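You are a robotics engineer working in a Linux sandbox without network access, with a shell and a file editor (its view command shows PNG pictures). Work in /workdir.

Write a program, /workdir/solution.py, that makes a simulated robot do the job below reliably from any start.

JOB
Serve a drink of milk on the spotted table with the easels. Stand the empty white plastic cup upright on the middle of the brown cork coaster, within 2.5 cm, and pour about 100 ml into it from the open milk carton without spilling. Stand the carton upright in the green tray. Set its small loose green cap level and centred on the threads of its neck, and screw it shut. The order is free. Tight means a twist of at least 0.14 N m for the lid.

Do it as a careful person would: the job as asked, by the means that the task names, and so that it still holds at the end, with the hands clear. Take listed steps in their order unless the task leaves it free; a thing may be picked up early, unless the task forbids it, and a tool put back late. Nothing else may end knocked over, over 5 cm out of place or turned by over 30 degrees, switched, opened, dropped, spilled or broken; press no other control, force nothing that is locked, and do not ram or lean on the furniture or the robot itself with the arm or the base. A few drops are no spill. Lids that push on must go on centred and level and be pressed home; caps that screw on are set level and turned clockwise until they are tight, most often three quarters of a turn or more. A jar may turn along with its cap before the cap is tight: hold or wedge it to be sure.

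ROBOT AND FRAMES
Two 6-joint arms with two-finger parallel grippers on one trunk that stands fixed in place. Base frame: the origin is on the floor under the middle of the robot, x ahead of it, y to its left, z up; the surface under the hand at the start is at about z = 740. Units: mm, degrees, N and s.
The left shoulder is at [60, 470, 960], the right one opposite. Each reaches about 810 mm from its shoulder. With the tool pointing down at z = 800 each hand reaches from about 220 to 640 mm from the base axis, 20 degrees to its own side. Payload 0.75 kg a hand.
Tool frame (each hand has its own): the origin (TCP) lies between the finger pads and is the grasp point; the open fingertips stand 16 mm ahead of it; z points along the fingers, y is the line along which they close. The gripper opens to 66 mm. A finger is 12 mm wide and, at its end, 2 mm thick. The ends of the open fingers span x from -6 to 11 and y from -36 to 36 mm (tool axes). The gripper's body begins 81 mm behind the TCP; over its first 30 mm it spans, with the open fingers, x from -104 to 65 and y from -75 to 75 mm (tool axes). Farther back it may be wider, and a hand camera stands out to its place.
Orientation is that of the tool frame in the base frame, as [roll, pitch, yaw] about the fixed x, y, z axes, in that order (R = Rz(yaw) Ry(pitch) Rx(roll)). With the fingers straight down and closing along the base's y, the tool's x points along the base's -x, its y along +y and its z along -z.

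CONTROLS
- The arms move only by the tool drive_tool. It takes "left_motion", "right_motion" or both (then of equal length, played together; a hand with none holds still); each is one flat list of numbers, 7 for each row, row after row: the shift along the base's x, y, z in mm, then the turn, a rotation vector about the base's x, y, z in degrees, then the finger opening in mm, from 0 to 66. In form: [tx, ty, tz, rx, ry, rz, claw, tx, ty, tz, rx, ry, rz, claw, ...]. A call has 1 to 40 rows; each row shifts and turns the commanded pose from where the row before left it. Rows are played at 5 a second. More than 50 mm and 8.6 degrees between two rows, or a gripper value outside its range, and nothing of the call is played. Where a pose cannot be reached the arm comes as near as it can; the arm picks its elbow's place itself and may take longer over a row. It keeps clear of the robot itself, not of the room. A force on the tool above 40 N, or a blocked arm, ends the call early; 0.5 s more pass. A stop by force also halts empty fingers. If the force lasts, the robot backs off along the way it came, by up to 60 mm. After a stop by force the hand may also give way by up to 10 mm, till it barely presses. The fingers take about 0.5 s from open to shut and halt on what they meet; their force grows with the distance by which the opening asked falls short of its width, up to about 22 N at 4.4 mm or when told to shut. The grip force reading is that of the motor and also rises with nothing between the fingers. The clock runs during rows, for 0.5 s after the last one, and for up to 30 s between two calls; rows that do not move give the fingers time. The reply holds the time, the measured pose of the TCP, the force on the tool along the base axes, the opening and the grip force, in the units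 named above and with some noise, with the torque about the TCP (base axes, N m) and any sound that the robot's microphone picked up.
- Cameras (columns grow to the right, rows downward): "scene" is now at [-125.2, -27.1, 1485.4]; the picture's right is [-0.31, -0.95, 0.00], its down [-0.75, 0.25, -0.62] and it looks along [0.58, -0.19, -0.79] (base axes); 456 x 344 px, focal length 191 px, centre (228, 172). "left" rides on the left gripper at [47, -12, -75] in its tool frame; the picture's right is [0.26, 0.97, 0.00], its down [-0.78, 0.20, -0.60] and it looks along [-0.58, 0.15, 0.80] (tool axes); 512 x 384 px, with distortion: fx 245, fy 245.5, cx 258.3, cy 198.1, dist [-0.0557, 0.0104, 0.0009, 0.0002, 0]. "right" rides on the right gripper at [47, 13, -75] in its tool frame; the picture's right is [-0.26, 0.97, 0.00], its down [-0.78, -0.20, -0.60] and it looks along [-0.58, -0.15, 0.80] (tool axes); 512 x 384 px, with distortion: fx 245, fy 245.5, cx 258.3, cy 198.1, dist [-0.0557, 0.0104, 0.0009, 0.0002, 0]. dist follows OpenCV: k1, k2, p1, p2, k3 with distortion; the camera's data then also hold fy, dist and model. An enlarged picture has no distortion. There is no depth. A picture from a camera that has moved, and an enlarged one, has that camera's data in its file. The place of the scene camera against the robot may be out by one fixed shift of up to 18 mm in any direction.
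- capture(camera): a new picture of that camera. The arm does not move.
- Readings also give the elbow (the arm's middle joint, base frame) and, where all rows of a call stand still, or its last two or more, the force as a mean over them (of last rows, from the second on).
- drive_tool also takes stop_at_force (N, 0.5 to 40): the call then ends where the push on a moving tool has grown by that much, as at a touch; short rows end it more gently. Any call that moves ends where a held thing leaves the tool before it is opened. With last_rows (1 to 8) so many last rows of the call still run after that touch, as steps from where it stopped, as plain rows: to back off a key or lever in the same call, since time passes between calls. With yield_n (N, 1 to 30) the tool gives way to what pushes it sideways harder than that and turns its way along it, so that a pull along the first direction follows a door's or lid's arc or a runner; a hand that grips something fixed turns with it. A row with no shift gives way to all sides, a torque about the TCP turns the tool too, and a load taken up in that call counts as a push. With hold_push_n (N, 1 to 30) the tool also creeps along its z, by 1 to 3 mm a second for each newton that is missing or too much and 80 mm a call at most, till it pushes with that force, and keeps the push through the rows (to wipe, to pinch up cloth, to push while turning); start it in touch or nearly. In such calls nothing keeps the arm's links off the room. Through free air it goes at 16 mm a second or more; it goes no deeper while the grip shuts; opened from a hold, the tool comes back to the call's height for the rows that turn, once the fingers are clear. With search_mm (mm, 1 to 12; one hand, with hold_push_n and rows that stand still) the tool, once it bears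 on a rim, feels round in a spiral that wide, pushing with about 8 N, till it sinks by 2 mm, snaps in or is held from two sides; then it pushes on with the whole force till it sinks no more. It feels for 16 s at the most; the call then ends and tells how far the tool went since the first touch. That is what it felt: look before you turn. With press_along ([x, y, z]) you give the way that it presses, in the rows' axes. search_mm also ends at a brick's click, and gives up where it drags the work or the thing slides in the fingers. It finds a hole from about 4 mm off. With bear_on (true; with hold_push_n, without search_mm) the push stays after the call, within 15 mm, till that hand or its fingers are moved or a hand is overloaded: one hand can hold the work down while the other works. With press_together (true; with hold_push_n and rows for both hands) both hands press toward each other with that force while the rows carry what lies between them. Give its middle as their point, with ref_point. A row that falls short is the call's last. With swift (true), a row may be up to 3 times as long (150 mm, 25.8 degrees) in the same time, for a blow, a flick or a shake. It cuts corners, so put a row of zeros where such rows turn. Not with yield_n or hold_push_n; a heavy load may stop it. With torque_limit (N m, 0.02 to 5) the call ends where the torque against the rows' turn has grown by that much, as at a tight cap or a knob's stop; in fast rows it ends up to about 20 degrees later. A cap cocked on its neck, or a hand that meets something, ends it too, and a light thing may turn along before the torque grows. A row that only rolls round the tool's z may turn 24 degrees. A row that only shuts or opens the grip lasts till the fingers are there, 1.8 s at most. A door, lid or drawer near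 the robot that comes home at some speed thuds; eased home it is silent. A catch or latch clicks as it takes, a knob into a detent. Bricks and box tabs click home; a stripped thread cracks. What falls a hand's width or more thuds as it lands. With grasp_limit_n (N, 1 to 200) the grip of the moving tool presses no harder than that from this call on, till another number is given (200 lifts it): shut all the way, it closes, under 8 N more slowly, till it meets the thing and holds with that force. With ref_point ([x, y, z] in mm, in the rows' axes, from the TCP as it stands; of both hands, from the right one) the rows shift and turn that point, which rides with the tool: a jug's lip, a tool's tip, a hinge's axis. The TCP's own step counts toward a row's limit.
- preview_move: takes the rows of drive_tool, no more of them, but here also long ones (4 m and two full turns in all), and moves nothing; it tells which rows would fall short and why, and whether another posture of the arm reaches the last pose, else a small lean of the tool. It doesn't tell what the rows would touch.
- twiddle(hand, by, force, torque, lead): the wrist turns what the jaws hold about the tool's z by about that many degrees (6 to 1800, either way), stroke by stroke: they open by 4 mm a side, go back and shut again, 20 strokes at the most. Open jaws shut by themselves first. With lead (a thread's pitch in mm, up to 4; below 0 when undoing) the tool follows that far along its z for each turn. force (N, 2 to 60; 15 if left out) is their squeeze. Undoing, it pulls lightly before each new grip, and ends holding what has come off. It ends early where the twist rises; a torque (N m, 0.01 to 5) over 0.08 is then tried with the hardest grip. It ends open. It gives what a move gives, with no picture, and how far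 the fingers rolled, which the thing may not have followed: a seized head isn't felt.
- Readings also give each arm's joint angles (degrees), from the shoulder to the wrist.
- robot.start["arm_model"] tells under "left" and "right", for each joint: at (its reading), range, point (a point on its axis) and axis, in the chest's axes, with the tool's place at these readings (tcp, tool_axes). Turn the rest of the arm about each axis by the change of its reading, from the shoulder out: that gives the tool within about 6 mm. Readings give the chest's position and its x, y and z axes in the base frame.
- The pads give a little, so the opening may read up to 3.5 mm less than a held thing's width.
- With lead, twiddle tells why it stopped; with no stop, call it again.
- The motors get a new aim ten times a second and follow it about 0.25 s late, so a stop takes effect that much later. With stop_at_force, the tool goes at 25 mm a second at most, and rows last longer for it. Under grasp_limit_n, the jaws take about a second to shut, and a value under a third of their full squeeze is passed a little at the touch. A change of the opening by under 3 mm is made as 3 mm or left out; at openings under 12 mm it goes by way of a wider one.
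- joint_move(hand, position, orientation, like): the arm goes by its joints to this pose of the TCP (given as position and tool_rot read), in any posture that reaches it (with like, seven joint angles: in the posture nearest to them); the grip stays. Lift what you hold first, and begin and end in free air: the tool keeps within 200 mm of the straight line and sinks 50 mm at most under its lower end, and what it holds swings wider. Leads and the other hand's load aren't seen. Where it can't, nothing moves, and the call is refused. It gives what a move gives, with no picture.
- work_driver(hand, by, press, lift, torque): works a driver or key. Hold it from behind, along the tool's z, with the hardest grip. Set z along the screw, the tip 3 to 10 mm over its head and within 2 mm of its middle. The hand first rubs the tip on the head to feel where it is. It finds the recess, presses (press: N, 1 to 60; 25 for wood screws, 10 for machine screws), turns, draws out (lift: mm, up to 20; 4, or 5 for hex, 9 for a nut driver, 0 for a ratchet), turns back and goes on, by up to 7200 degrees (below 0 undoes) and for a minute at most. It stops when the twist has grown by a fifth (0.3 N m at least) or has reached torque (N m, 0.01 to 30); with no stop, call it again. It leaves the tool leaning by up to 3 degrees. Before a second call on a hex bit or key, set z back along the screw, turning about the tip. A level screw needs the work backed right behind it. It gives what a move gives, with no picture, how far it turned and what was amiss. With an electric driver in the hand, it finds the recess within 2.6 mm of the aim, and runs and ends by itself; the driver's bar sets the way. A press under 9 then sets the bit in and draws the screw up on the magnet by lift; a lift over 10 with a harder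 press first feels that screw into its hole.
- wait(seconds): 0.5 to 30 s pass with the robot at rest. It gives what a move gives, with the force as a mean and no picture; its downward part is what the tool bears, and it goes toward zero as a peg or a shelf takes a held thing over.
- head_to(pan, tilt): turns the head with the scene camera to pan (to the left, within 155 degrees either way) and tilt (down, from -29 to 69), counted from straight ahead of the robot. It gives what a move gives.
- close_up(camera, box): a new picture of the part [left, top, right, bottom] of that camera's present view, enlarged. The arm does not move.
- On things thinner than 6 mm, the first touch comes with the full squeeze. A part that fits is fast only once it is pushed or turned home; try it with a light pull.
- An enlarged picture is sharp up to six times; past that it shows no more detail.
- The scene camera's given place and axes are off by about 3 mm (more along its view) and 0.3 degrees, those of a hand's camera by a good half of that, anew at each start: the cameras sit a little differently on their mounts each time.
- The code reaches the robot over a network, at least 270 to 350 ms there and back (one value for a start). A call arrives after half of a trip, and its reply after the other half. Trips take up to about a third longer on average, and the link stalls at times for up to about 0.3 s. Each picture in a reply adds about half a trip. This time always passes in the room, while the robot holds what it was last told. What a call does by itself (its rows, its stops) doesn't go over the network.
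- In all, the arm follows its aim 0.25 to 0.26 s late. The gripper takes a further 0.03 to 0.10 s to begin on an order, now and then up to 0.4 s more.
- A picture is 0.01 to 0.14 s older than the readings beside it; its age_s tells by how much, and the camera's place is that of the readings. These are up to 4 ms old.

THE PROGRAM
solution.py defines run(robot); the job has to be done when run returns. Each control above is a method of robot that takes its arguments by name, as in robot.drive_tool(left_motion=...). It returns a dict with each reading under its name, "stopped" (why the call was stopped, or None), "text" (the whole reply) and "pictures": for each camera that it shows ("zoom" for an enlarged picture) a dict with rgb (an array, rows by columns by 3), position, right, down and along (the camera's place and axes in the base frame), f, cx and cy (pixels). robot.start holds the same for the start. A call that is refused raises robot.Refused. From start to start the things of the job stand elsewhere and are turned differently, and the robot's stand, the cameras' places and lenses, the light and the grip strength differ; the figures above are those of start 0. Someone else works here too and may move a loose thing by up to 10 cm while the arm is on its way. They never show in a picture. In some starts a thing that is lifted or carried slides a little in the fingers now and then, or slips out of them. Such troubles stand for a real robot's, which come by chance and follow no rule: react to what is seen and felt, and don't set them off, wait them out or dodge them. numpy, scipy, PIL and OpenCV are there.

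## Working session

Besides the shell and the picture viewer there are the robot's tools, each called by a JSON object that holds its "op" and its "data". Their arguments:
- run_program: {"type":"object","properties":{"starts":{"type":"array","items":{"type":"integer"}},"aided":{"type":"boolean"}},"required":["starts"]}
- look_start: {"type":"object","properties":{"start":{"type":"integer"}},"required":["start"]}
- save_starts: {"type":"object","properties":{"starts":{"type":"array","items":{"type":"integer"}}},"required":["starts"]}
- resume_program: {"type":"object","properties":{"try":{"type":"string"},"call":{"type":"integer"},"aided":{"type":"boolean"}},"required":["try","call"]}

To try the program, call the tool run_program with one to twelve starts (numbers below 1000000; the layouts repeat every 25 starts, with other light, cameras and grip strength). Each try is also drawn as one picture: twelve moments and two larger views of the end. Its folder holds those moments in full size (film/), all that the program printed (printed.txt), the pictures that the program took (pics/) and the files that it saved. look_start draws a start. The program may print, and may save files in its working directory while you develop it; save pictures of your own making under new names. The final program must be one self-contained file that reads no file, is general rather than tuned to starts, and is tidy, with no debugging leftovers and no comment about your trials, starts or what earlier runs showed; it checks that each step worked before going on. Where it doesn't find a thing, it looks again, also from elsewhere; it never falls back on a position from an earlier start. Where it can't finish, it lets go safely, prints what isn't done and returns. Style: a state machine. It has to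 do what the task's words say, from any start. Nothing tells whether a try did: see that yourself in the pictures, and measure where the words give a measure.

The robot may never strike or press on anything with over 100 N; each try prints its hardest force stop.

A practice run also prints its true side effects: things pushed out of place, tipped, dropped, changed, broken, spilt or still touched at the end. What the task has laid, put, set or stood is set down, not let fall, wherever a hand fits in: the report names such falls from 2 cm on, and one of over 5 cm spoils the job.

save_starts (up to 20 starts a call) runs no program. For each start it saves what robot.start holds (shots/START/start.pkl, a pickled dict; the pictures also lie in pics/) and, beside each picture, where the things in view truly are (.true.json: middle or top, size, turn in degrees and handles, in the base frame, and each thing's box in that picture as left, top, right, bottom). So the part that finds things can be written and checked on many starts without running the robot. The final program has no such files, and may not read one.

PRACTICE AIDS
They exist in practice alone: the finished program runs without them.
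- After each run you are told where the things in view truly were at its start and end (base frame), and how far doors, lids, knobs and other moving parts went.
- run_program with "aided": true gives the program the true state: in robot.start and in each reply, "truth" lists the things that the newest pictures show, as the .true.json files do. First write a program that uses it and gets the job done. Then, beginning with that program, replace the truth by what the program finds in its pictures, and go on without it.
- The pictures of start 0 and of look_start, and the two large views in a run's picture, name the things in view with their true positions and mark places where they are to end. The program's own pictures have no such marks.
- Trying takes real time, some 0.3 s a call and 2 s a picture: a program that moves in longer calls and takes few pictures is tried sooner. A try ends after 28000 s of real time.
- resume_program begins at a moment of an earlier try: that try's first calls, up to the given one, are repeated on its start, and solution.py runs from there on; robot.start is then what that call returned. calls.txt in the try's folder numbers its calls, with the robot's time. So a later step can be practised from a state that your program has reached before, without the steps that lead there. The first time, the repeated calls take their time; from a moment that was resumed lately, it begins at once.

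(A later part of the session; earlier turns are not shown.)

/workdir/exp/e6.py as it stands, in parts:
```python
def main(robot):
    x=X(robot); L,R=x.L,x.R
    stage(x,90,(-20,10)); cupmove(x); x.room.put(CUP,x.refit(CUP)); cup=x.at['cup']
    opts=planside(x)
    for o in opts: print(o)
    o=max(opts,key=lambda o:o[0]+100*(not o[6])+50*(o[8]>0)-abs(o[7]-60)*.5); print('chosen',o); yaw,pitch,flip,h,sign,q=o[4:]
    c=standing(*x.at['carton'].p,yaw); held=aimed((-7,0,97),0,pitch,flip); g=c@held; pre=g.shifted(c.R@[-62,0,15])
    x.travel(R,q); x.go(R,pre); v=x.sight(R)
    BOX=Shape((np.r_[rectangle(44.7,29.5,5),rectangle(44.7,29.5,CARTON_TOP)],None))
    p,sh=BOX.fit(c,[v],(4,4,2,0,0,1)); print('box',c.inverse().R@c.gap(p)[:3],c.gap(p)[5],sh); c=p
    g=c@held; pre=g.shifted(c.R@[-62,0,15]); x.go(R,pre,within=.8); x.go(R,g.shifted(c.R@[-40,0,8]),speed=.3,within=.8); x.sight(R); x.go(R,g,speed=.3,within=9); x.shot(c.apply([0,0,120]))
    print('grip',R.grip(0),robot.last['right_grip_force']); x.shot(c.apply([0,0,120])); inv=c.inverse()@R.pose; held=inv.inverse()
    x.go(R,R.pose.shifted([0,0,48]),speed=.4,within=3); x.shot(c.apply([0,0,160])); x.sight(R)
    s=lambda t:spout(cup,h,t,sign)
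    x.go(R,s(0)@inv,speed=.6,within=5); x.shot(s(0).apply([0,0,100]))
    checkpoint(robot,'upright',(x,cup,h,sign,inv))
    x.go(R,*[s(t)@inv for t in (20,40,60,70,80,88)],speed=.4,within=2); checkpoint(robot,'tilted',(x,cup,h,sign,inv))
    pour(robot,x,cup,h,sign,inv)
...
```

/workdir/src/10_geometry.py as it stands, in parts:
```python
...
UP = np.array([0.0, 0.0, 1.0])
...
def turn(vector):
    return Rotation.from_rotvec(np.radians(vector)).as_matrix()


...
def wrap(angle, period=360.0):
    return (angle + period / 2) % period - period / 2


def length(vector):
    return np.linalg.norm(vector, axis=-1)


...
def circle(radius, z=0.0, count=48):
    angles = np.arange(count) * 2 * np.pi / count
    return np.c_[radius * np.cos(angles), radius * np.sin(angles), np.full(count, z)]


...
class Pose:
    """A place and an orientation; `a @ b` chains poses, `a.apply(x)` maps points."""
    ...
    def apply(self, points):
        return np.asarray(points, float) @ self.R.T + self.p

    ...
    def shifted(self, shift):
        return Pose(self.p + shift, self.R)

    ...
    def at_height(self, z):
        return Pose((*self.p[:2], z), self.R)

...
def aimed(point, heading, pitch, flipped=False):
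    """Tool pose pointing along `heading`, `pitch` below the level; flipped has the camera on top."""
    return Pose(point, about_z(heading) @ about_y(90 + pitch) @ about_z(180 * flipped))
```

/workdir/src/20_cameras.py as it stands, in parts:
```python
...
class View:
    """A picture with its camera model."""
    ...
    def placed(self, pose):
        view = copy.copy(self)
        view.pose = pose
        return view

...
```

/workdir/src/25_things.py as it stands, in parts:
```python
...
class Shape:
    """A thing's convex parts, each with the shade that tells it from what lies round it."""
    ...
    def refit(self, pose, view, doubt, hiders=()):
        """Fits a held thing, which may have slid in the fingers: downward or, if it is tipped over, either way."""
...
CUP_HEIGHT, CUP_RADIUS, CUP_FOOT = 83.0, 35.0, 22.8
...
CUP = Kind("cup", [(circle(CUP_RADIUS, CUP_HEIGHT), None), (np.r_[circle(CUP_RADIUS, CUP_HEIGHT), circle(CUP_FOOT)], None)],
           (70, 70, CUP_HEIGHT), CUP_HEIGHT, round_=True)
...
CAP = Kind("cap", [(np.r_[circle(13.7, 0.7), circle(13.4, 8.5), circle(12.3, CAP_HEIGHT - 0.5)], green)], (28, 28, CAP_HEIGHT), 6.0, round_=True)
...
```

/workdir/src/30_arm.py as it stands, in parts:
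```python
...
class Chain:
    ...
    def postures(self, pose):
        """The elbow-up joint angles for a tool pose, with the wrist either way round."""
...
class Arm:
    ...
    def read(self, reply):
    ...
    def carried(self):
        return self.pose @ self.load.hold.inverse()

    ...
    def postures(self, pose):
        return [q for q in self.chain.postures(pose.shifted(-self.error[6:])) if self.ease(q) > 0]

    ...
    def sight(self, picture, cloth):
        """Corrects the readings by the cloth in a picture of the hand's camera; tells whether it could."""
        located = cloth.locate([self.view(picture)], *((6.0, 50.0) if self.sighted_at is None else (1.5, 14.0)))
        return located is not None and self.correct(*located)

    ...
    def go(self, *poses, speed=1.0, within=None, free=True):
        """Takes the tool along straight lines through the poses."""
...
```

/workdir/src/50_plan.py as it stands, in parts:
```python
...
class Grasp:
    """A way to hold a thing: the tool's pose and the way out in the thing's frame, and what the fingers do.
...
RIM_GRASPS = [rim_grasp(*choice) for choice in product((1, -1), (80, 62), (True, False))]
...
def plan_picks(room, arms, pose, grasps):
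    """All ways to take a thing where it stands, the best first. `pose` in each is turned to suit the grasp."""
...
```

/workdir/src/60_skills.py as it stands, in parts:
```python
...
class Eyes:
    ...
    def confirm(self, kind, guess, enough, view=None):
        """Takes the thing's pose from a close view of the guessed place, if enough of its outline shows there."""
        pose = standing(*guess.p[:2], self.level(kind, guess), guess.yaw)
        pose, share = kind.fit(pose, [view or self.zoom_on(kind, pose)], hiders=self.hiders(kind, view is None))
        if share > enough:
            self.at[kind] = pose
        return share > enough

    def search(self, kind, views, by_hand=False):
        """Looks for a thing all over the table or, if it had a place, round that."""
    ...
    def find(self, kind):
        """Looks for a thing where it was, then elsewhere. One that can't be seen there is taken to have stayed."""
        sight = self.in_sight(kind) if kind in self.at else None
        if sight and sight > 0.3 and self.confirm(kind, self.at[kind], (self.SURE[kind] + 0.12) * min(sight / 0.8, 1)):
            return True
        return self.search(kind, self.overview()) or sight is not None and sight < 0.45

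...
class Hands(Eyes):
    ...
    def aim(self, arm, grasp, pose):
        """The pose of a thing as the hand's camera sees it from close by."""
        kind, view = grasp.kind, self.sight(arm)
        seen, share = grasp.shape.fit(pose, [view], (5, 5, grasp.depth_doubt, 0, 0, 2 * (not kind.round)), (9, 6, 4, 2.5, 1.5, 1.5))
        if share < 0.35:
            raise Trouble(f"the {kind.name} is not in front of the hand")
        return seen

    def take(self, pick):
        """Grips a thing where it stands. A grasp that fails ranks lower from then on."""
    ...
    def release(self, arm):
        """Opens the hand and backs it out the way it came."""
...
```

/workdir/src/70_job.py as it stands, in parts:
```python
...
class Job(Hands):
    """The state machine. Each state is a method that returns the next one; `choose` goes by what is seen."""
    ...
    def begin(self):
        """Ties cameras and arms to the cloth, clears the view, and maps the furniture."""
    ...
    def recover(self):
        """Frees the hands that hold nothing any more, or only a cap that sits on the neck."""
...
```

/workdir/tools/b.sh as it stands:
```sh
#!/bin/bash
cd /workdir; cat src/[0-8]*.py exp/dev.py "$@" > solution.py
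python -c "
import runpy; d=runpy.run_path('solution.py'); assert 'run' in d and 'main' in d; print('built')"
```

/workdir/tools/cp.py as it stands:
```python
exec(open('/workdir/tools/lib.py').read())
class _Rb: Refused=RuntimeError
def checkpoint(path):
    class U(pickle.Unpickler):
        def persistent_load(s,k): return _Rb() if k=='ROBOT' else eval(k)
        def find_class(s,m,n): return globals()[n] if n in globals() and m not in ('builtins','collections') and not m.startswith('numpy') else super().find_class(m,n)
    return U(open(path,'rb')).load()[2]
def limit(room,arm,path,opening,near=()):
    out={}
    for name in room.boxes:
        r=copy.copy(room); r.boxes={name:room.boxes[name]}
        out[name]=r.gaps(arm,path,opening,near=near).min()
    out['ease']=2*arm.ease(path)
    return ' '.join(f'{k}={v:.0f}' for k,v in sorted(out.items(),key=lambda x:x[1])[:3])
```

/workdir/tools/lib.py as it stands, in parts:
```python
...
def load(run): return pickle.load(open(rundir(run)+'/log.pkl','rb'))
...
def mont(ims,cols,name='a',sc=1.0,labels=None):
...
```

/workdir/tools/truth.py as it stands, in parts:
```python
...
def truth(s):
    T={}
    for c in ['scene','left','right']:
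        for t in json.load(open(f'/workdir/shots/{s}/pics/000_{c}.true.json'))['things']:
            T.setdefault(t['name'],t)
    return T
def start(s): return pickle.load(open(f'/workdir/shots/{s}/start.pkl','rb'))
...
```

```bash
cd /workdir && cat > /tmp/x.py <<'E'
import glob,re
for d in sorted(glob.glob('/workdir/runs/0[2-4]*')):
    try: L=open(d+'/debug.txt').read().splitlines()
    except: continue
    for i,l in enumerate(L):
        m=re.search(r'pick (\w+) RIM_GRASPS\[(\d)\] yaw (\S+)',l)
        if not m: continue
        seg=[]
        for x in L[i+1:]:
            if ' pick ' in x or '== survey' in x: break
            seg.append(x)
        t='\n'.join(seg)
        y0=re.search(r'fit CUP aim.*true \(\[.*?\], (\S+), (\S+)\)',t)
        g=re.search(r'grip \w \(0, (\d+)\) (\S+) (\S+) moved (.*)',t)
        gap=re.findall(r'go \w \[.*?\] gap (\[.*?\])',t[:g.start()] if g else '')
        after=re.findall(r'(?:LOAD cup|fit CUP (?!aim|confirm)).*\(\[.*?\], (\S+), (\d+)\)',t)
        st=re.search(r' set \[.*?\] \(\[.*?\], (\S+), (\d+)\)',t)
        ops=re.findall(r'open (\S+)',t[g.end():]) if g else []
        if y0 and g: print(d[-11:],m.group(1)[0],m.group(2),'rel',round((float(m.group(3))-float(y0.group(1)))%30),'F',g.group(1),'open',g.group(2),g.group(3),ops[:2],'gap',gap[-1][:18],'dyaw',after and round((float(after[0][0])-float(y0.group(1))+180)%360-180),'tilt',after and (after[0][1],after[-1][1]),'set',st and st.group(2))
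E
python /tmp/x.py; cat shots/0/pics/*scene*.true.json | python -c "
import sys,json
for t in json.load(sys.stdin):
    if 'cup' in t['name']: print(t)" 2>/dev/null | head -5
```

```text
/023_start0 r 0 rel 18 F 8 open 5.0 7.7 ['5.0', '4.8'] gap [ 0.7  2.   1.2  0 dyaw [] tilt [] set 4
/024_start1 r 4 rel 21 F 8 open 2.7 14.1 ['2.7', '2.7'] gap [-0.5 -0.1 -1.1 -0 dyaw [] tilt [] set 6
/024_start2 r 0 rel 21 F 8 open 5.1 8.9 ['4.8', '4.8'] gap [-1.2 -0.7  0.6  0 dyaw [] tilt [] set 1
/024_start8 r 0 rel 7 F 8 open 3.6 7.2 ['3.6', '3.6'] gap [ 0.1 -1.4  0.5 -0 dyaw [] tilt [] set 7
/029_start1 r 0 rel 16 F 8 open 5.5 9.7 ['5.2', '5.2'] gap [ 2.9  0.4  3.5  0 dyaw [] tilt [] set 2
029_start12 r 2 rel 7 F 8 open 5.1 8.2 ['5.1', '5.1'] gap [-0.6 -0.4 -1.  -0 dyaw [] tilt [] set 8
029_start15 r 0 rel 13 F 8 open 3.5 8.1 ['3.5', '3.5'] gap [ 0.  -0.4  0.5 -0 dyaw [] tilt [] set 7
/029_start2 r 0 rel 21 F 8 open 4.5 9.3 ['4.5', '4.5'] gap [-0.1  1.  -0.2  0 dyaw [] tilt [] set 1
/029_start3 r 0 rel 14 F 8 open 4.9 9.6 ['4.9', '4.9'] gap [ 1.4  0.2  0.5  0 dyaw [] tilt [] set 4
/029_start8 r 0 rel 6 F 8 open 4.3 7.6 ['4.3', '4.3'] gap [-0.2  0.7  0.3  0 dyaw [] tilt [] set 9
/033_start1 r 0 rel 10 F 8 open 4.6 8.4 ['4.8', '4.6'] gap [-0.6 -1.5 -2.9 -0 dyaw 10 tilt ('3', '3') set 5
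033_start10 r 0 rel 17 F 8 open 3.2 7.5 ['3.2', '3.2'] gap [-1.6 -0.2 -0.6 -0 dyaw 2 tilt ('4', '4') set 8
033_start15 r 0 rel 17 F 8 open 4.8 7.8 ['4.5', '4.5'] gap [-1.6 -0.6 -1.5 -0 dyaw 9 tilt ('6', '6') set 6
/033_start4 r 0 rel 3 F 8 open 4.1 7.5 ['4.1', '3.8'] gap [-1.  -0.3 -2.6 -0 dyaw 10 tilt ('7', '5') set 13
/033_start5 r 4 rel 13 F 8 open 5.2 8.0 ['5.2', '5.2'] gap [-1.8 -1.2 -0.4 -0 dyaw -5 tilt ('1', '1') set 1
/033_start7 r 4 rel 27 F 8 open 3.9 7.5 ['3.9', '3.9'] gap [-0.7  1.3  1.6  0 dyaw -5 tilt ('1', '2') set 3
038_start10 r 4 rel 21 F 8 open 2.8 16.6 ['2.8', '2.8'] gap [-1.5 -1.3 -1.6 -0 dyaw -2 tilt ('3', '3') set 3
039_start11 r 0 rel 19 F 8 open 2.9 9.0 ['2.9', '2.9'] gap [ 1.5 -0.9  2.   0 dyaw 11 tilt ('3', '4') set 6
039_start13 r 2 rel 19 F 8 open 6.2 17.0 ['4.1', '4.1'] gap [ 0.5  0.3 -1.6  0 dyaw 8 tilt ('6', '6') set 4
039_start14 r 4 rel 4 F 8 open 4.3 8.3 ['4.3', '4.3'] gap [ 1.3  1.4  1.5  0 dyaw -1 tilt ('1', '2') set 0
039_start20 r 0 rel 18 F 8 open 2.8 8.3 ['2.8', '2.5'] gap [ 0.   0.6  0.8 -0 dyaw -2 tilt ('3', '5') set 6
039_start23 r 5 rel 21 F 8 open 3.5 7.8 ['3.5', '3.5'] gap [-0.3  1.1 -0.   0 dyaw 3 tilt ('0', '0') set 2
/039_start6 r 4 rel 28 F 8 open 2.8 7.7 ['2.8', '2.8'] gap [ 0.9  1.9  1.  -0 dyaw -7 tilt ('3', '3') set 1
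041_start13 r 2 rel 19 F 8 open 6.5 16.0 ['6.5', '4.8'] gap [ 0.7  0.6  1.   0 dyaw 1 tilt ('1', '12') set 12
041_start13 r 0 rel 27 F 8 open 3.4 7.5 ['3.4', '2.4'] gap [ 1.1  0.7  0.6  0 dyaw 3 tilt ('1', '6') set 6
041_start14 r 4 rel 4 F 8 open 4.3 8.5 ['4.3', '3.9'] gap [ 0.3  1.2  0.9  0 dyaw 0 tilt ('1', '2') set None
041_start17 r 4 rel 29 F 8 open 3.7 7.9 ['3.7', '3.7'] gap [-1.   0.3 -0.7 -0 dyaw -15 tilt ('6', '6') set 1
041_start18 r 0 rel 3 F 8 open 3.0 9.3 ['3.0', '3.0'] gap [ 0.5 -0.5 -0.6 -0 dyaw 7 tilt ('5', '5') set 10
041_start19 r 4 rel 18 F 8 open 5.1 8.0 ['5.1', '5.1'] gap [ 0.9  0.4 -0.1  0 dyaw -4 tilt ('2', '2') set 1
041_start21 r 4 rel 26 F 8 open 3.5 7.5 ['3.5', '3.5'] gap [-1.3 -0.3 -0.   0 dyaw -8 tilt ('6', '7') set None
041_start22 r 4 rel 17 F 8 open 3.3 7.2 ['3.5', '3.5'] gap [ 1.4  0.9  3.1  0 dyaw -10 tilt ('6', '6') set 3
041_start24 r 2 rel 5 F 8 open 5.2 6.8 ['5.2', '5.2'] gap [-0.7  0.7  0.7 -0 dyaw 7 tilt ('6', '7') set 24
041_start24 r 4 rel 4 F 8 open 0.0 0.6 ['32.0'] gap [-0.4 -1.7 -3.  -0 dyaw [] tilt [] set None
```

```bash
cd /workdir && cat > /tmp/y.py <<'E'
exec(open('/workdir/tools/lib.py').read())
out=[]
for run,ns in (('041_start14',(53,58,60)),('041_start21',(52,57,59)),('041_start24',(53,58,60))):
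    L=load(run); n=0
    for e in L:
        if e[0] in('cmd','start'): continue
        n+=1
        if n in ns:
            for c,p in e[3]['pictures'].items(): out.append((f'{run[-2:]}:{n}',p['rgb']))
mont([o[1] for o in out],3,labels=[o[0] for o in out])
E
python /tmp/y.py
```

```text
(no output)
```

View /workdir/view/a.png

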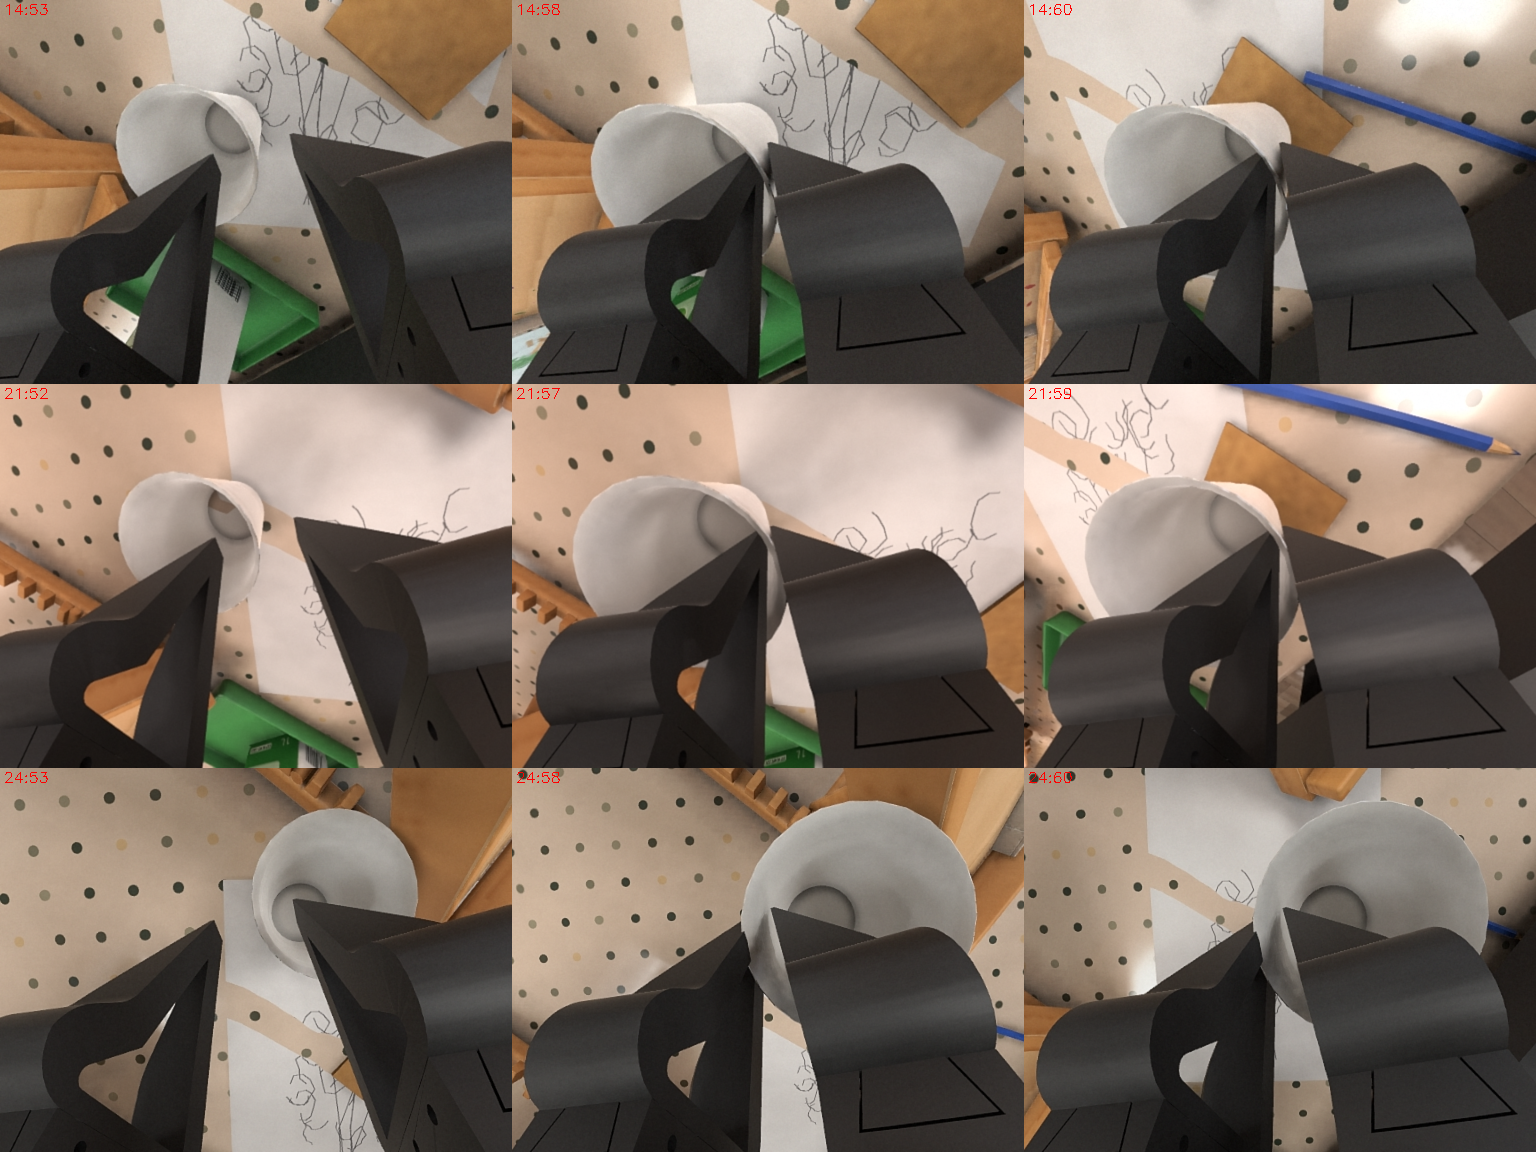

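```bash
cd /workdir && cat > tools/cupfit.py <<'E'
exec(open('/workdir/tools/lib.py').read())
import os
def collect():
    data=[]
    for d in sorted(glob.glob('/workdir/runs/0[34]*')):
        if not os.path.exists(d+'/log.pkl') or d.split('/')[-1]<'038': continue
        L=pickle.load(open(d+'/log.pkl','rb')); pic=None; truth=None; last=-1; off=None
        for e in L:
            if e[0]=='start': continue
            if e[0]!='cmd':
                for c,p in e[3].get('pictures',{}).items(): pic=p
                for t in e[3].get('truth',[]):
                    if t['name']=='plastic cup': truth=t
            elif e[1]=='fit' and e[2]=='CUP':
                n,c,p,R,rp,rR,views,sh,_=e[3]
                if c=='aim': off=Pose(rp,rR).apply(41.5*UP)-truth['centre']
                if c not in('aim','confirm') and n!=last:
                    last=n; data.append((d[-11:],n,Pose(p,R),View(pic).placed(Pose(*views[0])),truth,off))
    return data
data=collect(); print(data[0][4]); pickle.dump([(a,n,(p.p,p.R),v.__dict__,t,o) for a,n,p,v,t,o in data][:0],open('/tmp/cupdata.pkl','wb'))
def shape(parts,z): return Shape(*[(c-z*UP,None) for c in parts])
rim=circle(CUP_RADIUS,CUP_HEIGHT); body=np.r_[rim,circle(CUP_FOOT)]
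V={'old':(shape([rim,body],0),0,(4,4,4,4,4,0)),'top':(shape([rim,body],75),75,(4,4,4,3,3,0)),'floor':(shape([rim,body,circle(21.5,2)],75),75,(4,4,4,4,4,0)),'fl20':(shape([rim,body,circle(20.5,3)],75),75,(4,4,4,4,4,0))}
ims=[]
for name,n,pose,view,t,off in data:
    s=f'{name} {n:3d} true tilt {t.get("tilt"):2d} |'
    for k,(sh,z,doubt) in V.items():
        f,share=sh.refit(pose@Pose(z*UP),view,doubt); f=f@Pose(-z*UP); e=f.apply(41.5*UP)-off-t['centre']
        s+=f' {k} {share:.2f} t{f.tilt:2.0f} e{length(e[:2]):4.1f} {e[2]:+.1f} |'
    print(s)
E
python tools/cupfit.py
```

```text
{'name': 'plastic cup', 'centre': [537.0, -94.0, 825.0], 'size': [71.0, 68.0, 83.0], 'yaw': 180.0, 'tilt': 3, 'foot_top_z': [781.0, 870.0]}
038_start10  55 true tilt  3 | old 0.70 t 2 e 0.4 +0.7 | top 0.70 t 2 e 0.5 +0.7 | floor 0.62 t 2 e 0.7 +0.4 | fl20 0.64 t 2 e 1.3 -0.2 |
038_start10  57 true tilt  3 | old 0.68 t 2 e 1.6 -0.4 | top 0.68 t 2 e 1.6 -0.4 | floor 0.61 t 2 e 1.6 -0.5 | fl20 0.62 t 2 e 1.8 -0.9 |
039_start11  52 true tilt  3 | old 0.51 t 1 e 5.3 -4.2 | top 0.51 t 1 e 5.3 -4.2 | floor 0.51 t 1 e 5.6 -4.4 | fl20 0.47 t 2 e 5.4 -4.6 |
039_start11  54 true tilt  4 | old 0.52 t 2 e 4.5 -3.4 | top 0.52 t 2 e 4.5 -3.4 | floor 0.49 t 2 e 4.7 -3.7 | fl20 0.46 t 3 e 4.7 -4.0 |
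039_start13  57 true tilt  6 | old 0.43 t 4 e 3.6 +0.6 | top 0.49 t14 e 6.8 +7.5 | floor 0.39 t 8 e11.0 +13.1 | fl20 0.27 t 8 e11.2 +13.6 |
039_start14  52 true tilt  1 | old 0.69 t 2 e 6.1 -4.0 | top 0.69 t 2 e 6.1 -4.0 | floor 0.60 t 1 e 0.2 +0.7 | fl20 0.61 t 1 e 0.1 +0.9 |
039_start14  54 true tilt  2 | old 0.69 t 3 e 5.8 -4.8 | top 0.70 t 3 e 5.8 -4.8 | floor 0.59 t 2 e 3.2 -2.8 | fl20 0.62 t 2 e 3.3 -2.8 |
039_start20  55 true tilt  3 | old 0.49 t 1 e 3.1 -3.4 | top 0.49 t 1 e 3.1 -3.4 | floor 0.50 t 2 e 3.2 -3.2 | fl20 0.53 t 2 e 3.0 -2.6 |
039_start20  57 true tilt  5 | old 0.62 t 2 e 2.3 -3.0 | top 0.64 t 2 e 2.4 -2.7 | floor 0.52 t 2 e 2.1 -3.9 | fl20 0.49 t 2 e 1.7 -3.4 |
039_start23  24 true tilt  0 | old 0.70 t 0 e 0.5 +1.3 | top 0.70 t 0 e 0.5 +1.3 | floor 0.62 t 0 e 0.4 +1.3 | fl20 0.60 t 0 e 0.5 +1.3 |
039_start23  26 true tilt  0 | old 0.74 t 0 e 2.0 +1.8 | top 0.74 t 0 e 2.0 +1.8 | floor 0.62 t 0 e 2.0 +1.8 | fl20 0.61 t 0 e 2.0 +1.8 |
/039_start6  80 true tilt  3 | old 0.58 t 4 e 2.6 -2.1 | top 0.56 t 4 e 2.9 -2.5 | floor 0.56 t 2 e 0.6 -0.7 | fl20 0.60 t 3 e 0.4 +0.4 |
/039_start6  82 true tilt  3 | old 0.58 t 4 e 3.5 -2.2 | top 0.58 t 4 e 3.5 -2.2 | floor 0.59 t 3 e 0.8 +0.4 | fl20 0.48 t 3 e 2.2 -1.4 |
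041_start13  59 true tilt  1 | old 0.69 t 2 e 1.3 +1.4 | top 0.67 t 1 e 1.6 +1.6 | floor 0.66 t 1 e 1.2 +1.5 | fl20 0.63 t 2 e 0.9 +1.5 |
041_start13  61 true tilt 12 | old 0.56 t 2 e 7.9 +3.5 | top 0.57 t 0 e10.0 +6.4 | floor 0.44 t 2 e10.5 +7.6 | fl20 0.48 t 3 e10.9 +7.8 |
041_start13  89 true tilt  1 | old 0.62 t 1 e 0.4 +0.9 | top 0.62 t 1 e 0.5 +1.0 | floor 0.63 t 1 e 0.6 +1.0 | fl20 0.60 t 2 e 0.9 +0.9 |
041_start13  91 true tilt  6 | old 0.56 t 2 e 3.3 +2.0 | top 0.73 t 5 e 0.2 +1.4 | floor 0.72 t 6 e 0.2 +1.4 | fl20 0.68 t 5 e 0.2 +1.4 |
041_start14  58 true tilt  1 | old 0.70 t 1 e 0.6 +0.8 | top 0.70 t 1 e 0.6 +0.8 | floor 0.58 t 1 e 0.3 +0.5 | fl20 0.60 t 1 e 0.5 +0.7 |
041_start14  60 true tilt  2 | old 0.76 t 1 e 3.2 +1.3 | top 0.75 t 1 e 3.2 +1.3 | floor 0.61 t 2 e 3.2 +1.1 | fl20 0.62 t 1 e 3.2 +1.3 |
041_start14  74 true tilt  7 | old 0.54 t 2 e 7.4 -14.3 | top 0.56 t 2 e 8.0 -17.0 | floor 0.53 t 5 e 5.3 -12.1 | fl20 0.52 t 5 e 6.0 -13.4 |
041_start14  76 true tilt  7 | old 0.61 t 3 e 5.7 -14.3 | top 0.54 t 2 e 6.5 -15.2 | floor 0.54 t 5 e 4.9 -12.9 | fl20 0.54 t 5 e 4.9 -13.1 |
041_start14  90 true tilt  4 | old 0.54 t 2 e 5.2 -14.8 | top 0.57 t 0 e 5.7 -15.2 | floor 0.52 t 2 e 4.7 -12.9 | fl20 0.52 t 2 e 4.8 -13.1 |
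041_start14  92 true tilt  3 | old 0.53 t 0 e 5.3 -14.4 | top 0.54 t 0 e 5.4 -14.6 | floor 0.46 t 1 e 4.1 -10.2 | fl20 0.51 t 1 e 4.5 -11.6 |
041_start14 106 true tilt  3 | old 0.54 t 0 e 5.0 -15.4 | top 0.54 t 0 e 5.0 -15.4 | floor 0.51 t 2 e 4.4 -13.6 | fl20 0.52 t 1 e 4.4 -13.7 |
041_start14 108 true tilt  3 | old 0.54 t 0 e 5.9 -16.5 | top 0.55 t 0 e 5.8 -16.1 | floor 0.50 t 1 e 4.8 -13.0 | fl20 0.54 t 1 e 4.9 -13.1 |
041_start14 122 true tilt  3 | old 0.59 t 2 e 7.0 -17.7 | top 0.61 t 2 e 6.9 -17.5 | floor 0.51 t 1 e 4.7 -12.2 | fl20 0.53 t 1 e 4.7 -12.2 |
041_start14 124 true tilt  3 | old 0.59 t 3 e 6.9 -16.3 | top 0.56 t 1 e 5.3 -13.1 | floor 0.51 t 1 e 5.0 -12.0 | fl20 0.52 t 1 e 4.9 -11.4 |
041_start14 138 true tilt  5 | old 0.62 t 3 e 4.6 -12.6 | top 0.63 t 3 e 4.8 -13.2 | floor 0.51 t 3 e 4.5 -12.1 | fl20 0.53 t 3 e 4.6 -12.5 |
041_start14 140 true tilt  5 | old 0.61 t 3 e 5.4 -13.8 | top 0.63 t 3 e 5.4 -13.9 | floor 0.54 t 3 e 5.4 -13.9 | fl20 0.56 t 3 e 5.4 -13.8 |
041_start14 154 true tilt  2 | old 0.59 t 1 e 4.7 -11.8 | top 0.59 t 1 e 4.7 -11.9 | floor 0.51 t 1 e 4.7 -11.9 | fl20 0.50 t 1 e 4.6 -11.5 |
041_start14 156 true tilt  2 | old 0.61 t 0 e 4.3 -13.4 | top 0.61 t 0 e 4.3 -13.4 | floor 0.47 t 1 e 4.0 -12.0 | fl20 0.50 t 0 e 3.6 -10.5 |
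041_start14 170 true tilt  4 | old 0.59 t 2 e 4.1 -12.8 | top 0.59 t 2 e 4.1 -12.8 | floor 0.50 t 2 e 3.9 -11.9 | fl20 0.53 t 2 e 3.8 -11.4 |
041_start14 172 true tilt  2 | old 0.57 t 1 e 3.8 -11.7 | top 0.57 t 1 e 3.8 -11.7 | floor 0.47 t 1 e 3.8 -11.5 | fl20 0.49 t 1 e 3.4 -9.8 |
041_start14 185 true tilt  2 | old 0.62 t 0 e 5.5 -13.7 | top 0.64 t 0 e 5.5 -13.7 | floor 0.51 t 0 e 5.4 -13.4 | fl20 0.55 t 0 e 5.4 -13.4 |
041_start14 187 true tilt  2 | old 0.55 t 3 e 6.4 -16.0 | top 0.54 t 3 e 6.3 -15.8 | floor 0.47 t 0 e 4.1 -12.2 | fl20 0.50 t 0 e 4.2 -12.6 |
041_start17  59 true tilt  6 | old 0.82 t 6 e 0.8 +0.4 | top 0.82 t 6 e 0.8 +0.4 | floor 0.67 t 3 e 1.3 +0.4 | fl20 0.64 t 3 e 1.3 +0.6 |
041_start17  61 true tilt  6 | old 0.83 t 6 e 0.2 +0.9 | top 0.83 t 6 e 0.2 +0.9 | floor 0.73 t 6 e 0.3 +0.9 | fl20 0.73 t 7 e 0.2 +1.1 |
041_start18  57 true tilt  5 | old 0.66 t 3 e 4.7 -1.3 | top 0.65 t 3 e 4.7 -1.3 | floor 0.51 t 3 e 5.3 -2.9 | fl20 0.51 t 2 e 4.7 -2.2 |
041_start18  59 true tilt  5 | old 0.57 t 5 e 6.0 -3.5 | top 0.54 t 6 e 6.5 -4.0 | floor 0.53 t 3 e 5.1 -3.2 | fl20 0.54 t 2 e 6.8 -6.2 |
041_start19  58 true tilt  2 | old 0.76 t 2 e 1.0 +1.7 | top 0.76 t 2 e 1.0 +1.7 | floor 0.64 t 2 e 1.1 +1.7 | fl20 0.66 t 2 e 1.0 +1.6 |
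041_start19  60 true tilt  2 | old 0.78 t 3 e 0.9 +2.1 | top 0.77 t 3 e 0.9 +2.1 | floor 0.67 t 2 e 0.8 +2.2 | fl20 0.66 t 3 e 0.9 +2.1 |
041_start21  57 true tilt  6 | old 0.74 t 5 e 1.1 +0.1 | top 0.76 t 5 e 1.4 -0.4 | floor 0.52 t 1 e 2.3 -1.3 | fl20 0.54 t 1 e 2.5 -1.9 |
041_start21  59 true tilt  7 | old 0.82 t 7 e 1.2 +1.2 | top 0.82 t 7 e 1.2 +1.1 | floor 0.70 t 7 e 1.2 +1.1 | fl20 0.68 t 7 e 1.1 +1.3 |
041_start21  73 true tilt  1 | old 0.60 t 1 e 3.4 -8.0 | top 0.60 t 1 e 3.4 -8.0 | floor 0.47 t 0 e 2.7 -4.7 | fl20 0.46 t 3 e 2.3 -3.0 |
041_start21  75 true tilt  1 | old 0.75 t 1 e 1.9 +1.1 | top 0.75 t 1 e 1.9 +1.1 | floor 0.62 t 1 e 1.9 +1.1 | fl20 0.63 t 1 e 1.9 +1.2 |
041_start22  61 true tilt  6 | old 0.77 t 5 e 0.7 -0.0 | top 0.77 t 5 e 0.8 -0.1 | floor 0.66 t 5 e 0.8 -0.1 | fl20 0.68 t 5 e 1.0 -0.2 |
041_start22  63 true tilt  6 | old 0.72 t 5 e 0.5 +0.4 | top 0.72 t 5 e 0.5 +0.4 | floor 0.64 t 5 e 0.6 +0.3 | fl20 0.65 t 5 e 1.0 -0.0 |
041_start24  58 true tilt  6 | old 0.59 t 9 e 3.4 +0.9 | top 0.49 t11 e 5.2 +4.2 | floor 0.66 t 6 e 0.3 +1.9 | fl20 0.64 t 7 e 0.4 +1.9 |
041_start24  60 true tilt  7 | old 0.47 t12 e 5.7 +2.1 | top 0.50 t13 e 5.9 +2.3 | floor 0.39 t 6 e 1.2 -1.9 | fl20 0.46 t 7 e 2.5 -3.7 |
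```

```bash
cd /workdir && cat > exp/cupg.py <<'E'

def main(robot):
    job=robot.job=Job(robot); job.begin(); arm=job.right
    def grasp(side,pitch,flipped,lean,back,z,force):
        tool=Pose((-back,side*(23+12*z/83),z),turn([-side*lean,0,0])@aimed((0,0,0),0,pitch,flipped).R)
        return Grasp(CUP,tool,-55*tool.R[:,2],32,force,(0.8,12),0,((0.6,2.5),(0,None)))
    for pitch,lean,back,z,force in [(80,4.5,4,71,8),(80,4.5,4,71,15),(80,4.5,4,66,15),(80,8.4,4,71,15),(62,4.5,4,71,8),(62,4.5,4,71,15),(62,4.5,0,71,15),(62,4.5,8,71,15),(80,4.5,4,71,200)]:
        out=[]
        for side in (1,-1):
            g=grasp(side,pitch,True,lean,back,z,force)
            for rep in range(2):
                picks=plan_picks(job.room,[arm],job.at[CUP],[g])
                picks=[p for p in picks if p.merit>10]
                if not picks: out.append('none'); continue
                pick=min(picks,key=lambda p:np.abs(p.at-arm.q).max()+(rep and 100*(abs(wrap(p.pose.yaw-last))<5))); last=pick.pose.yaw
                t0=robot.truth['plastic cup']
                try:
                    job.take(pick); at=arm.pose; f=robot.last['right_grip_force']; o=arm.opening
                    arm.go(at.shifted(25*UP),speed=0.4); t1=robot.truth['plastic cup']
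                    d=(np.array(t1['centre'])-t0['centre']-(arm.pose.p-pick.pose.at_height(740).apply(g.tool.p)))@pick.pose.R
                    job.sight(arm); robot.log.append(('cmd','fit','CUP',(robot.n,'load',arm.carried.p,arm.carried.R,arm.carried.p,arm.carried.R,[((arm.pose@arm.mount).p,(arm.pose@arm.mount).R)],0,())))
                    arm.go(at,speed=0.25); job.release(arm); job.find(CUP)
                    out.append(f"s{side} o{o} f{f:.0f} yaw{wrap(t1['yaw']-t0['yaw'])*side:.0f} t{t1['tilt']} d{d[0]:.0f},{d[1]*side:.0f},{d[2]:.0f}")
                except Trouble as x:
                    out.append(str(x)[:30]); job.recover(); job.find(CUP)
        print(pitch,lean,back,z,force,' | '.join(out))
E
tools/b.sh exp/cupg.py
```

```text
built
```

{"op": "run_program", "data": {"starts": [1,2], "aided": true}}

```text
start 1: the program ran to its end; ended at 1159 s after 565 calls; force stops 0; side effects: none; picture: runs/042_start1/film.png
truly, at the start (base frame, mm): plastic cup middle [508.0, -62.0, 782.0], turned -14.0 degrees; cork coaster back middle [399.0, -140.0, 742.0], turned -123.0 degrees; long life milk carton middle [326.0, -18.0, 842.0], turned -125.0 degrees; finished tray top [390.0, 140.0, 744.0], turned -90.0 degrees; near table easel board middle [623.0, 278.0, 909.0], turned to 56.2 degrees (shut 20.0, open 80.0); flower painting middle [589.0, 328.0, 885.0], turned -90.0 degrees; lid middle [350.0, 270.0, 745.0], turned -180.0 degrees; finished work tray middle [390.0, 140.0, 752.0], turned -90.0 degrees; coloured pencil middle [328.0, -249.0, 744.0], turned -160.0 degrees; pencil sketch middle [455.0, -125.0, 740.0], its own corners [[446.0, 57.0, 740.0], [281.0, -73.0, 740.0], [464.0, -307.0, 741.0], [629.0, -177.0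, 740.0]], 100% lying open
truly, at the end (base frame, mm): plastic cup middle [473.0, -37.0, 782.0], turned -7.0 degrees; cork coaster back middle [399.0, -140.0, 742.0], turned -123.0 degrees; long life milk carton middle [326.0, -18.0, 842.0], turned -125.0 degrees; finished tray top [390.0, 140.0, 744.0], turned -90.0 degrees; pencil sketch middle [455.0, -125.0, 740.0], its own corners [[446.0, 57.0, 740.0], [281.0, -73.0, 740.0], [464.0, -307.0, 741.0], [629.0, -177.0, 740.0]], 100% lying open; coloured pencil middle [328.0, -249.0, 744.0], turned -160.0 degrees; finished work tray middle [390.0, 140.0, 752.0], turned -90.0 degrees; lid middle [350.0, 270.0, 745.0], turned -180.0 degrees; near table easel board middle [623.0, 278.0, 909.0], turned to 56.2 degrees (shut 20.0, open 80.0); far table easel board middle [593.0, -472.0, 909.0], turned to 56.2 degrees (shut 20.0, open 80.0); flower painting middle [589.0, 328.0, 885.0], turned -90.0 degrees; blank canvas middle [603.0, -482.0, 952.0], turned -90.0 degrees; near table easel middle [702.0, 278.0, 760.0], turned -180.0 degrees
truly, parts that move: near table easel board turns from 20 (shut) to 80 (open) degrees: 56.2 at the start, 56.2 to 56.2 on the way, 56.2 at the end; far table easel board turns from 20 (shut) to 80 (open) degrees: 56.2 at the start, 56.2 to 56.2 on the way, 56.2 at the end; far table easel stay turns from -45 (shut) to 60 (open) degrees: 0.2 at the start, 0.2 to 0.2 on the way, 0.2 at the end; near table easel stay turns from -45 (shut) to 60 (open) degrees: 0.2 at the start, 0.2 to 0.2 on the way, 0.2 at the end
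80 4.5 4 71 8 s1 o3.6 f9 yaw3 t2 d0,0,-5 | s1 o5.0 f9 yaw1 t5 d-1,4,-0 | s-1 o5.0 f9 yaw3 t7 d3,6,1 | s-1 o3.1 f9 yaw1 t1 d1,4,-1
80 4.5 4 71 15 s1 o4.6 f15 yaw1 t0 d0,2,0 | s1 o3.8 f17 yaw-2 t5 d-2,3,-7 | s-1 o2.5 f14 yaw-2 t1 d-1,5,-2 | s-1 o2.9 f14 yaw-2 t3 d-2,4,-4
80 4.5 4 66 15 s1 o3.1 f14 yaw-3 t1 d-4,4,0 | s1 o4.6 f14 yaw1 t2 d0,2,-0 | s-1 o2.9 f14 yaw-0 t1 d-2,3,-1 | s-1 o4.6 f14 yaw2 t3 d1,6,-6
80 8.4 4 71 15 s1 o4.2 f16 yaw6 t6 d1,1,5 | s1 o4.2 f14 yaw3 t1 d-1,2,-3 | s-1 o3.1 f15 yaw-2 t1 d-1,3,-3 | s-1 o4.6 f14 yaw1 t1 d1,4,1
62 4.5 4 71 8 s1 o7.8 f6 yaw-2 t5 d-2,5,-3 | s1 o6.9 f18 yaw3 t4 d-2,3,-6 | s-1 o6.3 f19 yaw-4 t3 d-3,8,-2 | s-1 o5.7 f9 yaw-2 t2 d-2,6,-0
62 4.5 4 71 15 s1 o5.9 f15 yaw6 t6 d1,-1,-1 | s1 o7.1 f20 yaw1 t8 d2,3,-4 | s-1 o8.0 f18 yaw-1 t3 d-2,7,1 | s-1 o5.2 f14 yaw-0 t1 d-2,7,-2
62 4.5 0 71 15 s1 o5.0 f14 yaw4 t0 d2,2,-3 | s1 o8.0 f17 yaw3 t4 d2,4,-1 | s-1 o7.6 f17 yaw2 t3 d2,7,-3 | s-1 o5.2 f14 yaw5 t2 d2,7,-1
62 4.5 8 71 15 s1 o7.3 f18 yaw-13 t7 d-4,3,-3 | s1 o5.0 f17 yaw-12 t3 d-6,2,0 | s-1 o6.5 f25 yaw-4 t7 d-1,8,-5 | s-1 o4.8 f14 yaw-1 t3 d-4,5,-0
80 4.5 4 71 200 s1 o4.2 f29 yaw1 t5 d-0,3,-6 | s1 o4.4 f27 yaw2 t2 d0,2,2 | s-1 o4.4 f28 yaw2 t1 d2,4,-3 | s-1 o4.2 f28 yaw6 t2 d1,4,0
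calls 565 t 1158.5 cpu 55

start 2: the program ran to its end; ended at 1062 s after 528 calls; force stops 0; side effects: none; picture: runs/042_start2/film.png
truly, at the start (base frame, mm): plastic cup middle [406.0, -167.0, 782.0], turned -30.0 degrees; cork coaster back middle [261.0, -182.0, 742.0], turned 92.0 degrees; long life milk carton middle [323.0, -52.0, 842.0], turned -14.0 degrees; finished tray top [340.0, 90.0, 744.0], turned -90.0 degrees; near table easel board middle [573.0, 228.0, 909.0], turned to 56.2 degrees (shut 20.0, open 80.0); finished work tray middle [340.0, 90.0, 752.0], turned -90.0 degrees; flower painting middle [539.0, 278.0, 885.0], turned -90.0 degrees; pencil sketch middle [405.0, -175.0, 740.0], its own corners [[396.0, 7.0, 740.0], [231.0, -123.0, 740.0], [414.0, -357.0, 741.0], [579.0, -227.0, 740.0]], 100% lying open; lid middle [300.0, 220.0, 745.0], turned -180.0 degrees; coloured pencil middle [278.0, -299.0, 744.0], turned -160.0 degrees; blank canvas middle [554.0, -532.0, 952.0], turned -90.0 degrees; far table easel board middle [543.0, -522.0, 909.0], turned to 56.2 degrees (shut 20.0, open 80.0)
truly, at the end (base frame, mm): plastic cup middle [355.0, -177.0, 782.0], turned -45.0 degrees; cork coaster back middle [261.0, -182.0, 742.0], turned 92.0 degrees; long life milk carton middle [323.0, -52.0, 842.0], turned -14.0 degrees; finished tray top [340.0, 90.0, 744.0], turned -90.0 degrees; pencil sketch middle [405.0, -175.0, 740.0], its own corners [[396.0, 7.0, 740.0], [231.0, -123.0, 740.0], [414.0, -357.0, 741.0], [579.0, -227.0, 740.0]], 100% lying open; coloured pencil middle [278.0, -299.0, 744.0], turned -160.0 degrees; finished work tray middle [340.0, 90.0, 752.0], turned -90.0 degrees; far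 table easel board middle [543.0, -522.0, 909.0], turned to 56.2 degrees (shut 20.0, open 80.0); lid middle [300.0, 220.0, 745.0], turned -180.0 degrees; flower painting middle [539.0, 278.0, 885.0], turned -90.0 degrees; blank canvas middle [553.0, -532.0, 952.0], turned -90.0 degrees; near table easel board middle [573.0, 228.0, 909.0], turned to 56.2 degrees (shut 20.0, open 80.0); far table easel middle [622.0, -522.0, 760.0], turned -180.0 degrees
truly, parts that move: near table easel board turns from 20 (shut) to 80 (open) degrees: 56.2 at the start, 56.2 to 56.2 on the way, 56.2 at the end; far table easel board turns from 20 (shut) to 80 (open) degrees: 56.2 at the start, 56.2 to 56.2 on the way, 56.2 at the end; far table easel stay turns from -45 (shut) to 60 (open) degrees: 0.2 at the start, 0.2 to 0.2 on the way, 0.2 at the end; near table easel stay turns from -45 (shut) to 60 (open) degrees: 0.2 at the start, 0.2 to 0.2 on the way, 0.2 at the end
80 4.5 4 71 8 s1 o4.5 f9 yaw0 t5 d-1,5,-3 | s1 o4.8 f9 yaw4 t1 d0,3,2 | s-1 o4.5 f9 yaw-2 t5 d-1,5,-3 | s-1 o4.8 f10 yaw2 t1 d-0,2,-3
80 4.5 4 71 15 s1 o5.1 f13 yaw4 t4 d-1,5,-0 | s1 o3.9 f13 yaw4 t3 d1,5,1 | s-1 o4.8 f13 yaw2 t4 d-1,4,-2 | s-1 o4.8 f14 yaw1 t2 d-0,4,1
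80 4.5 4 66 15 s1 o3.9 f13 yaw5 t3 d-0,4,3 | s1 o5.4 f14 yaw0 t3 d-2,5,-0 | s-1 o4.5 f14 yaw3 t4 d0,3,4 | s-1 o5.1 f14 yaw1 t3 d-1,4,-0
80 8.4 4 71 15 s1 o3.6 f14 yaw-4 t1 d-3,3,2 | s1 o3.0 f14 yaw-14 t5 d-1,1,3 | s-1 o4.5 f14 yaw1 t1 d0,3,-1 | s-1 o2.4 f14 yaw-3 t3 d-2,4,0
62 4.5 4 71 8 s1 o6.3 f14 yaw-2 t4 d-1,4,0 | s1 o7.5 f14 yaw-1 t3 d-2,3,-1 | s-1 o5.7 f9 yaw1 t3 d-0,4,1 | s-1 o7.2 f16 yaw1 t6 d1,6,-5
62 4.5 4 71 15 s1 o7.5 f16 yaw-1 t3 d-3,3,1 | s1 o5.4 f12 yaw0 t2 d-1,3,-1 | s-1 o5.4 f12 yaw2 t3 d-0,4,1 | s-1 o7.8 f17 yaw-1 t4 d-1,6,-1
62 4.5 0 71 15 s1 o7.2 f18 yaw4 t5 d4,5,-2 | s1 o7.5 f16 yaw4 t4 d2,6,1 | s-1 o5.4 f14 yaw-0 t1 d2,6,-1 | s-1 o6.3 f16 yaw11 t5 d6,4,-1
62 4.5 8 71 15 s1 o7.5 f16 yaw1 t7 d-1,2,1 | s1 o5.4 f13 yaw-5 t4 d-4,4,2 | s-1 o6.6 f17 yaw-16 t4 d-4,7,-1 | s-1 o5.4 f13 yaw-4 t5 d-2,4,1
80 4.5 4 71 200 s1 o4.5 f22 yaw3 t2 d1,2,2 | s1 o4.8 f22 yaw1 t4 d1,3,-1 | s-1 o4.5 f22 yaw4 t4 d2,6,-1 | s-1 o2.4 f22 yaw-4 t1 d-2,5,1
calls 528 t 1061.5 cpu 49
```

```bash
cd /workdir && cat > /tmp/x.py <<'E'
exec(open('/workdir/tools/cp.py').read())
import re
for f in sorted(glob.glob('/workdir/runs/0[34][189]*/cp_*_stand_carton.pkl')):
    try: j=checkpoint(f)
    except Exception as x: continue
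    t=open(f.rsplit('/',1)[0]+'/debug.txt').read()
    m=re.search(r'fit CAP confirm.*mid \[ *(\S+) +(\S+).*true \(\[(\S+), (\S+),',t)
    off=float(m.group(1))-float(m.group(3)); a=j.left
    q=a.postures(aimed((250+off,220,757),40,90))[0]
    print(f[14:45],'off %.1f'%off,'left %.1f right %.1f'%(j.left.error[6]-off,j.right.error[6]-off),'read x at cap',a.chain.tool(q-a.error[:6]).p[0].round(1))
E
python /tmp/x.py; awk '/== pour/{f=1} f' runs/041_start17/debug.txt | grep "==\|pick\|carry" | cut -c1-200
```

```text
038_start10/cp_190_stand_carton off 1.5 left -6.7 right -9.0 read x at cap 256.6
039_start11/cp_180_stand_carton off -13.4 left 1.8 right -8.0 read x at cap 249.7
039_start14/cp_191_stand_carton off 15.9 left 1.1 right -6.4 read x at cap 250.5
039_start20/cp_186_stand_carton off 7.2 left 2.0 right -4.4 read x at cap 249.5
039_start23/cp_163_stand_carton off -3.0 left 2.1 right -3.9 read x at cap 250.4
039_start6/cp_212_stand_carton. off -5.2 left 4.5 right 2.8 read x at cap 248.4
041_start13/cp_218_stand_carton off -7.3 left 4.9 right 3.6 read x at cap 247.2
041_start17/cp_195_stand_carton off -7.6 left -0.9 right -2.9 read x at cap 250.5
041_start18/cp_198_stand_carton off -9.9 left 4.9 right -1.5 read x at cap 247.8
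041_start19/cp_188_stand_carton off 7.1 left 4.6 right 3.1 read x at cap 247.5
041_start21/cp_205_stand_carton off 6.8 left -0.4 right -6.5 read x at cap 251.1
041_start22/cp_205_stand_carton off -1.2 left 8.2 right 3.0 read x at cap 246.3
[89 208] == pour cpu 60
[89 208]   carry merit 16  [array([367.2,   5.3, 948. ]), array([ 362.7, -119.2,  938.1]), array([ 358.2, -243.6,  928.1])] q [  72.4   44.4   96.4 -105.8   56.1  141. ] burden 11.4
[195 330] == stand_carton cpu 66
[196 330]   carry merit 18  [array([ 358. , -241.2, 1049.9]), array([ 329.3,  -61.4, 1060.7]), array([ 300.6,  118.4, 1071.5])] q [  62.    14.5  141.  -107.4   60.3   86. ] burden 6.8
[208 366] == let_go cpu 71
[211 373] == survey cpu 71
[217 380] == take_carton cpu 72
[217 380]   pick right SIDE_GRASPS[1] yaw 103 merit 21 [  54.7   54.1   74.8  103.2   47.6 -127.7]
[231 440] == take_cap cpu 272
[232 440]   pick left CAP_GRASPS[0] yaw 81 merit 24 [ 39.6  21.1 129.2  -0.   29.7 120.3]
[241 460] == seat_cap cpu 275
[241 460]   carry merit 14  [array([292.7, 270.2, 985.7]), array([296.4, 201.1, 987.1]), array([300.2, 131.9, 988.4])] q [ 38.9  21.2 128.9   0.2  30.1 119.3] burden 7.2
[259 493] == screw_cap cpu 278
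[286 547] == let_go cpu 279
[292 560] == survey cpu 279
[299 572] == wind_up cpu 279
```

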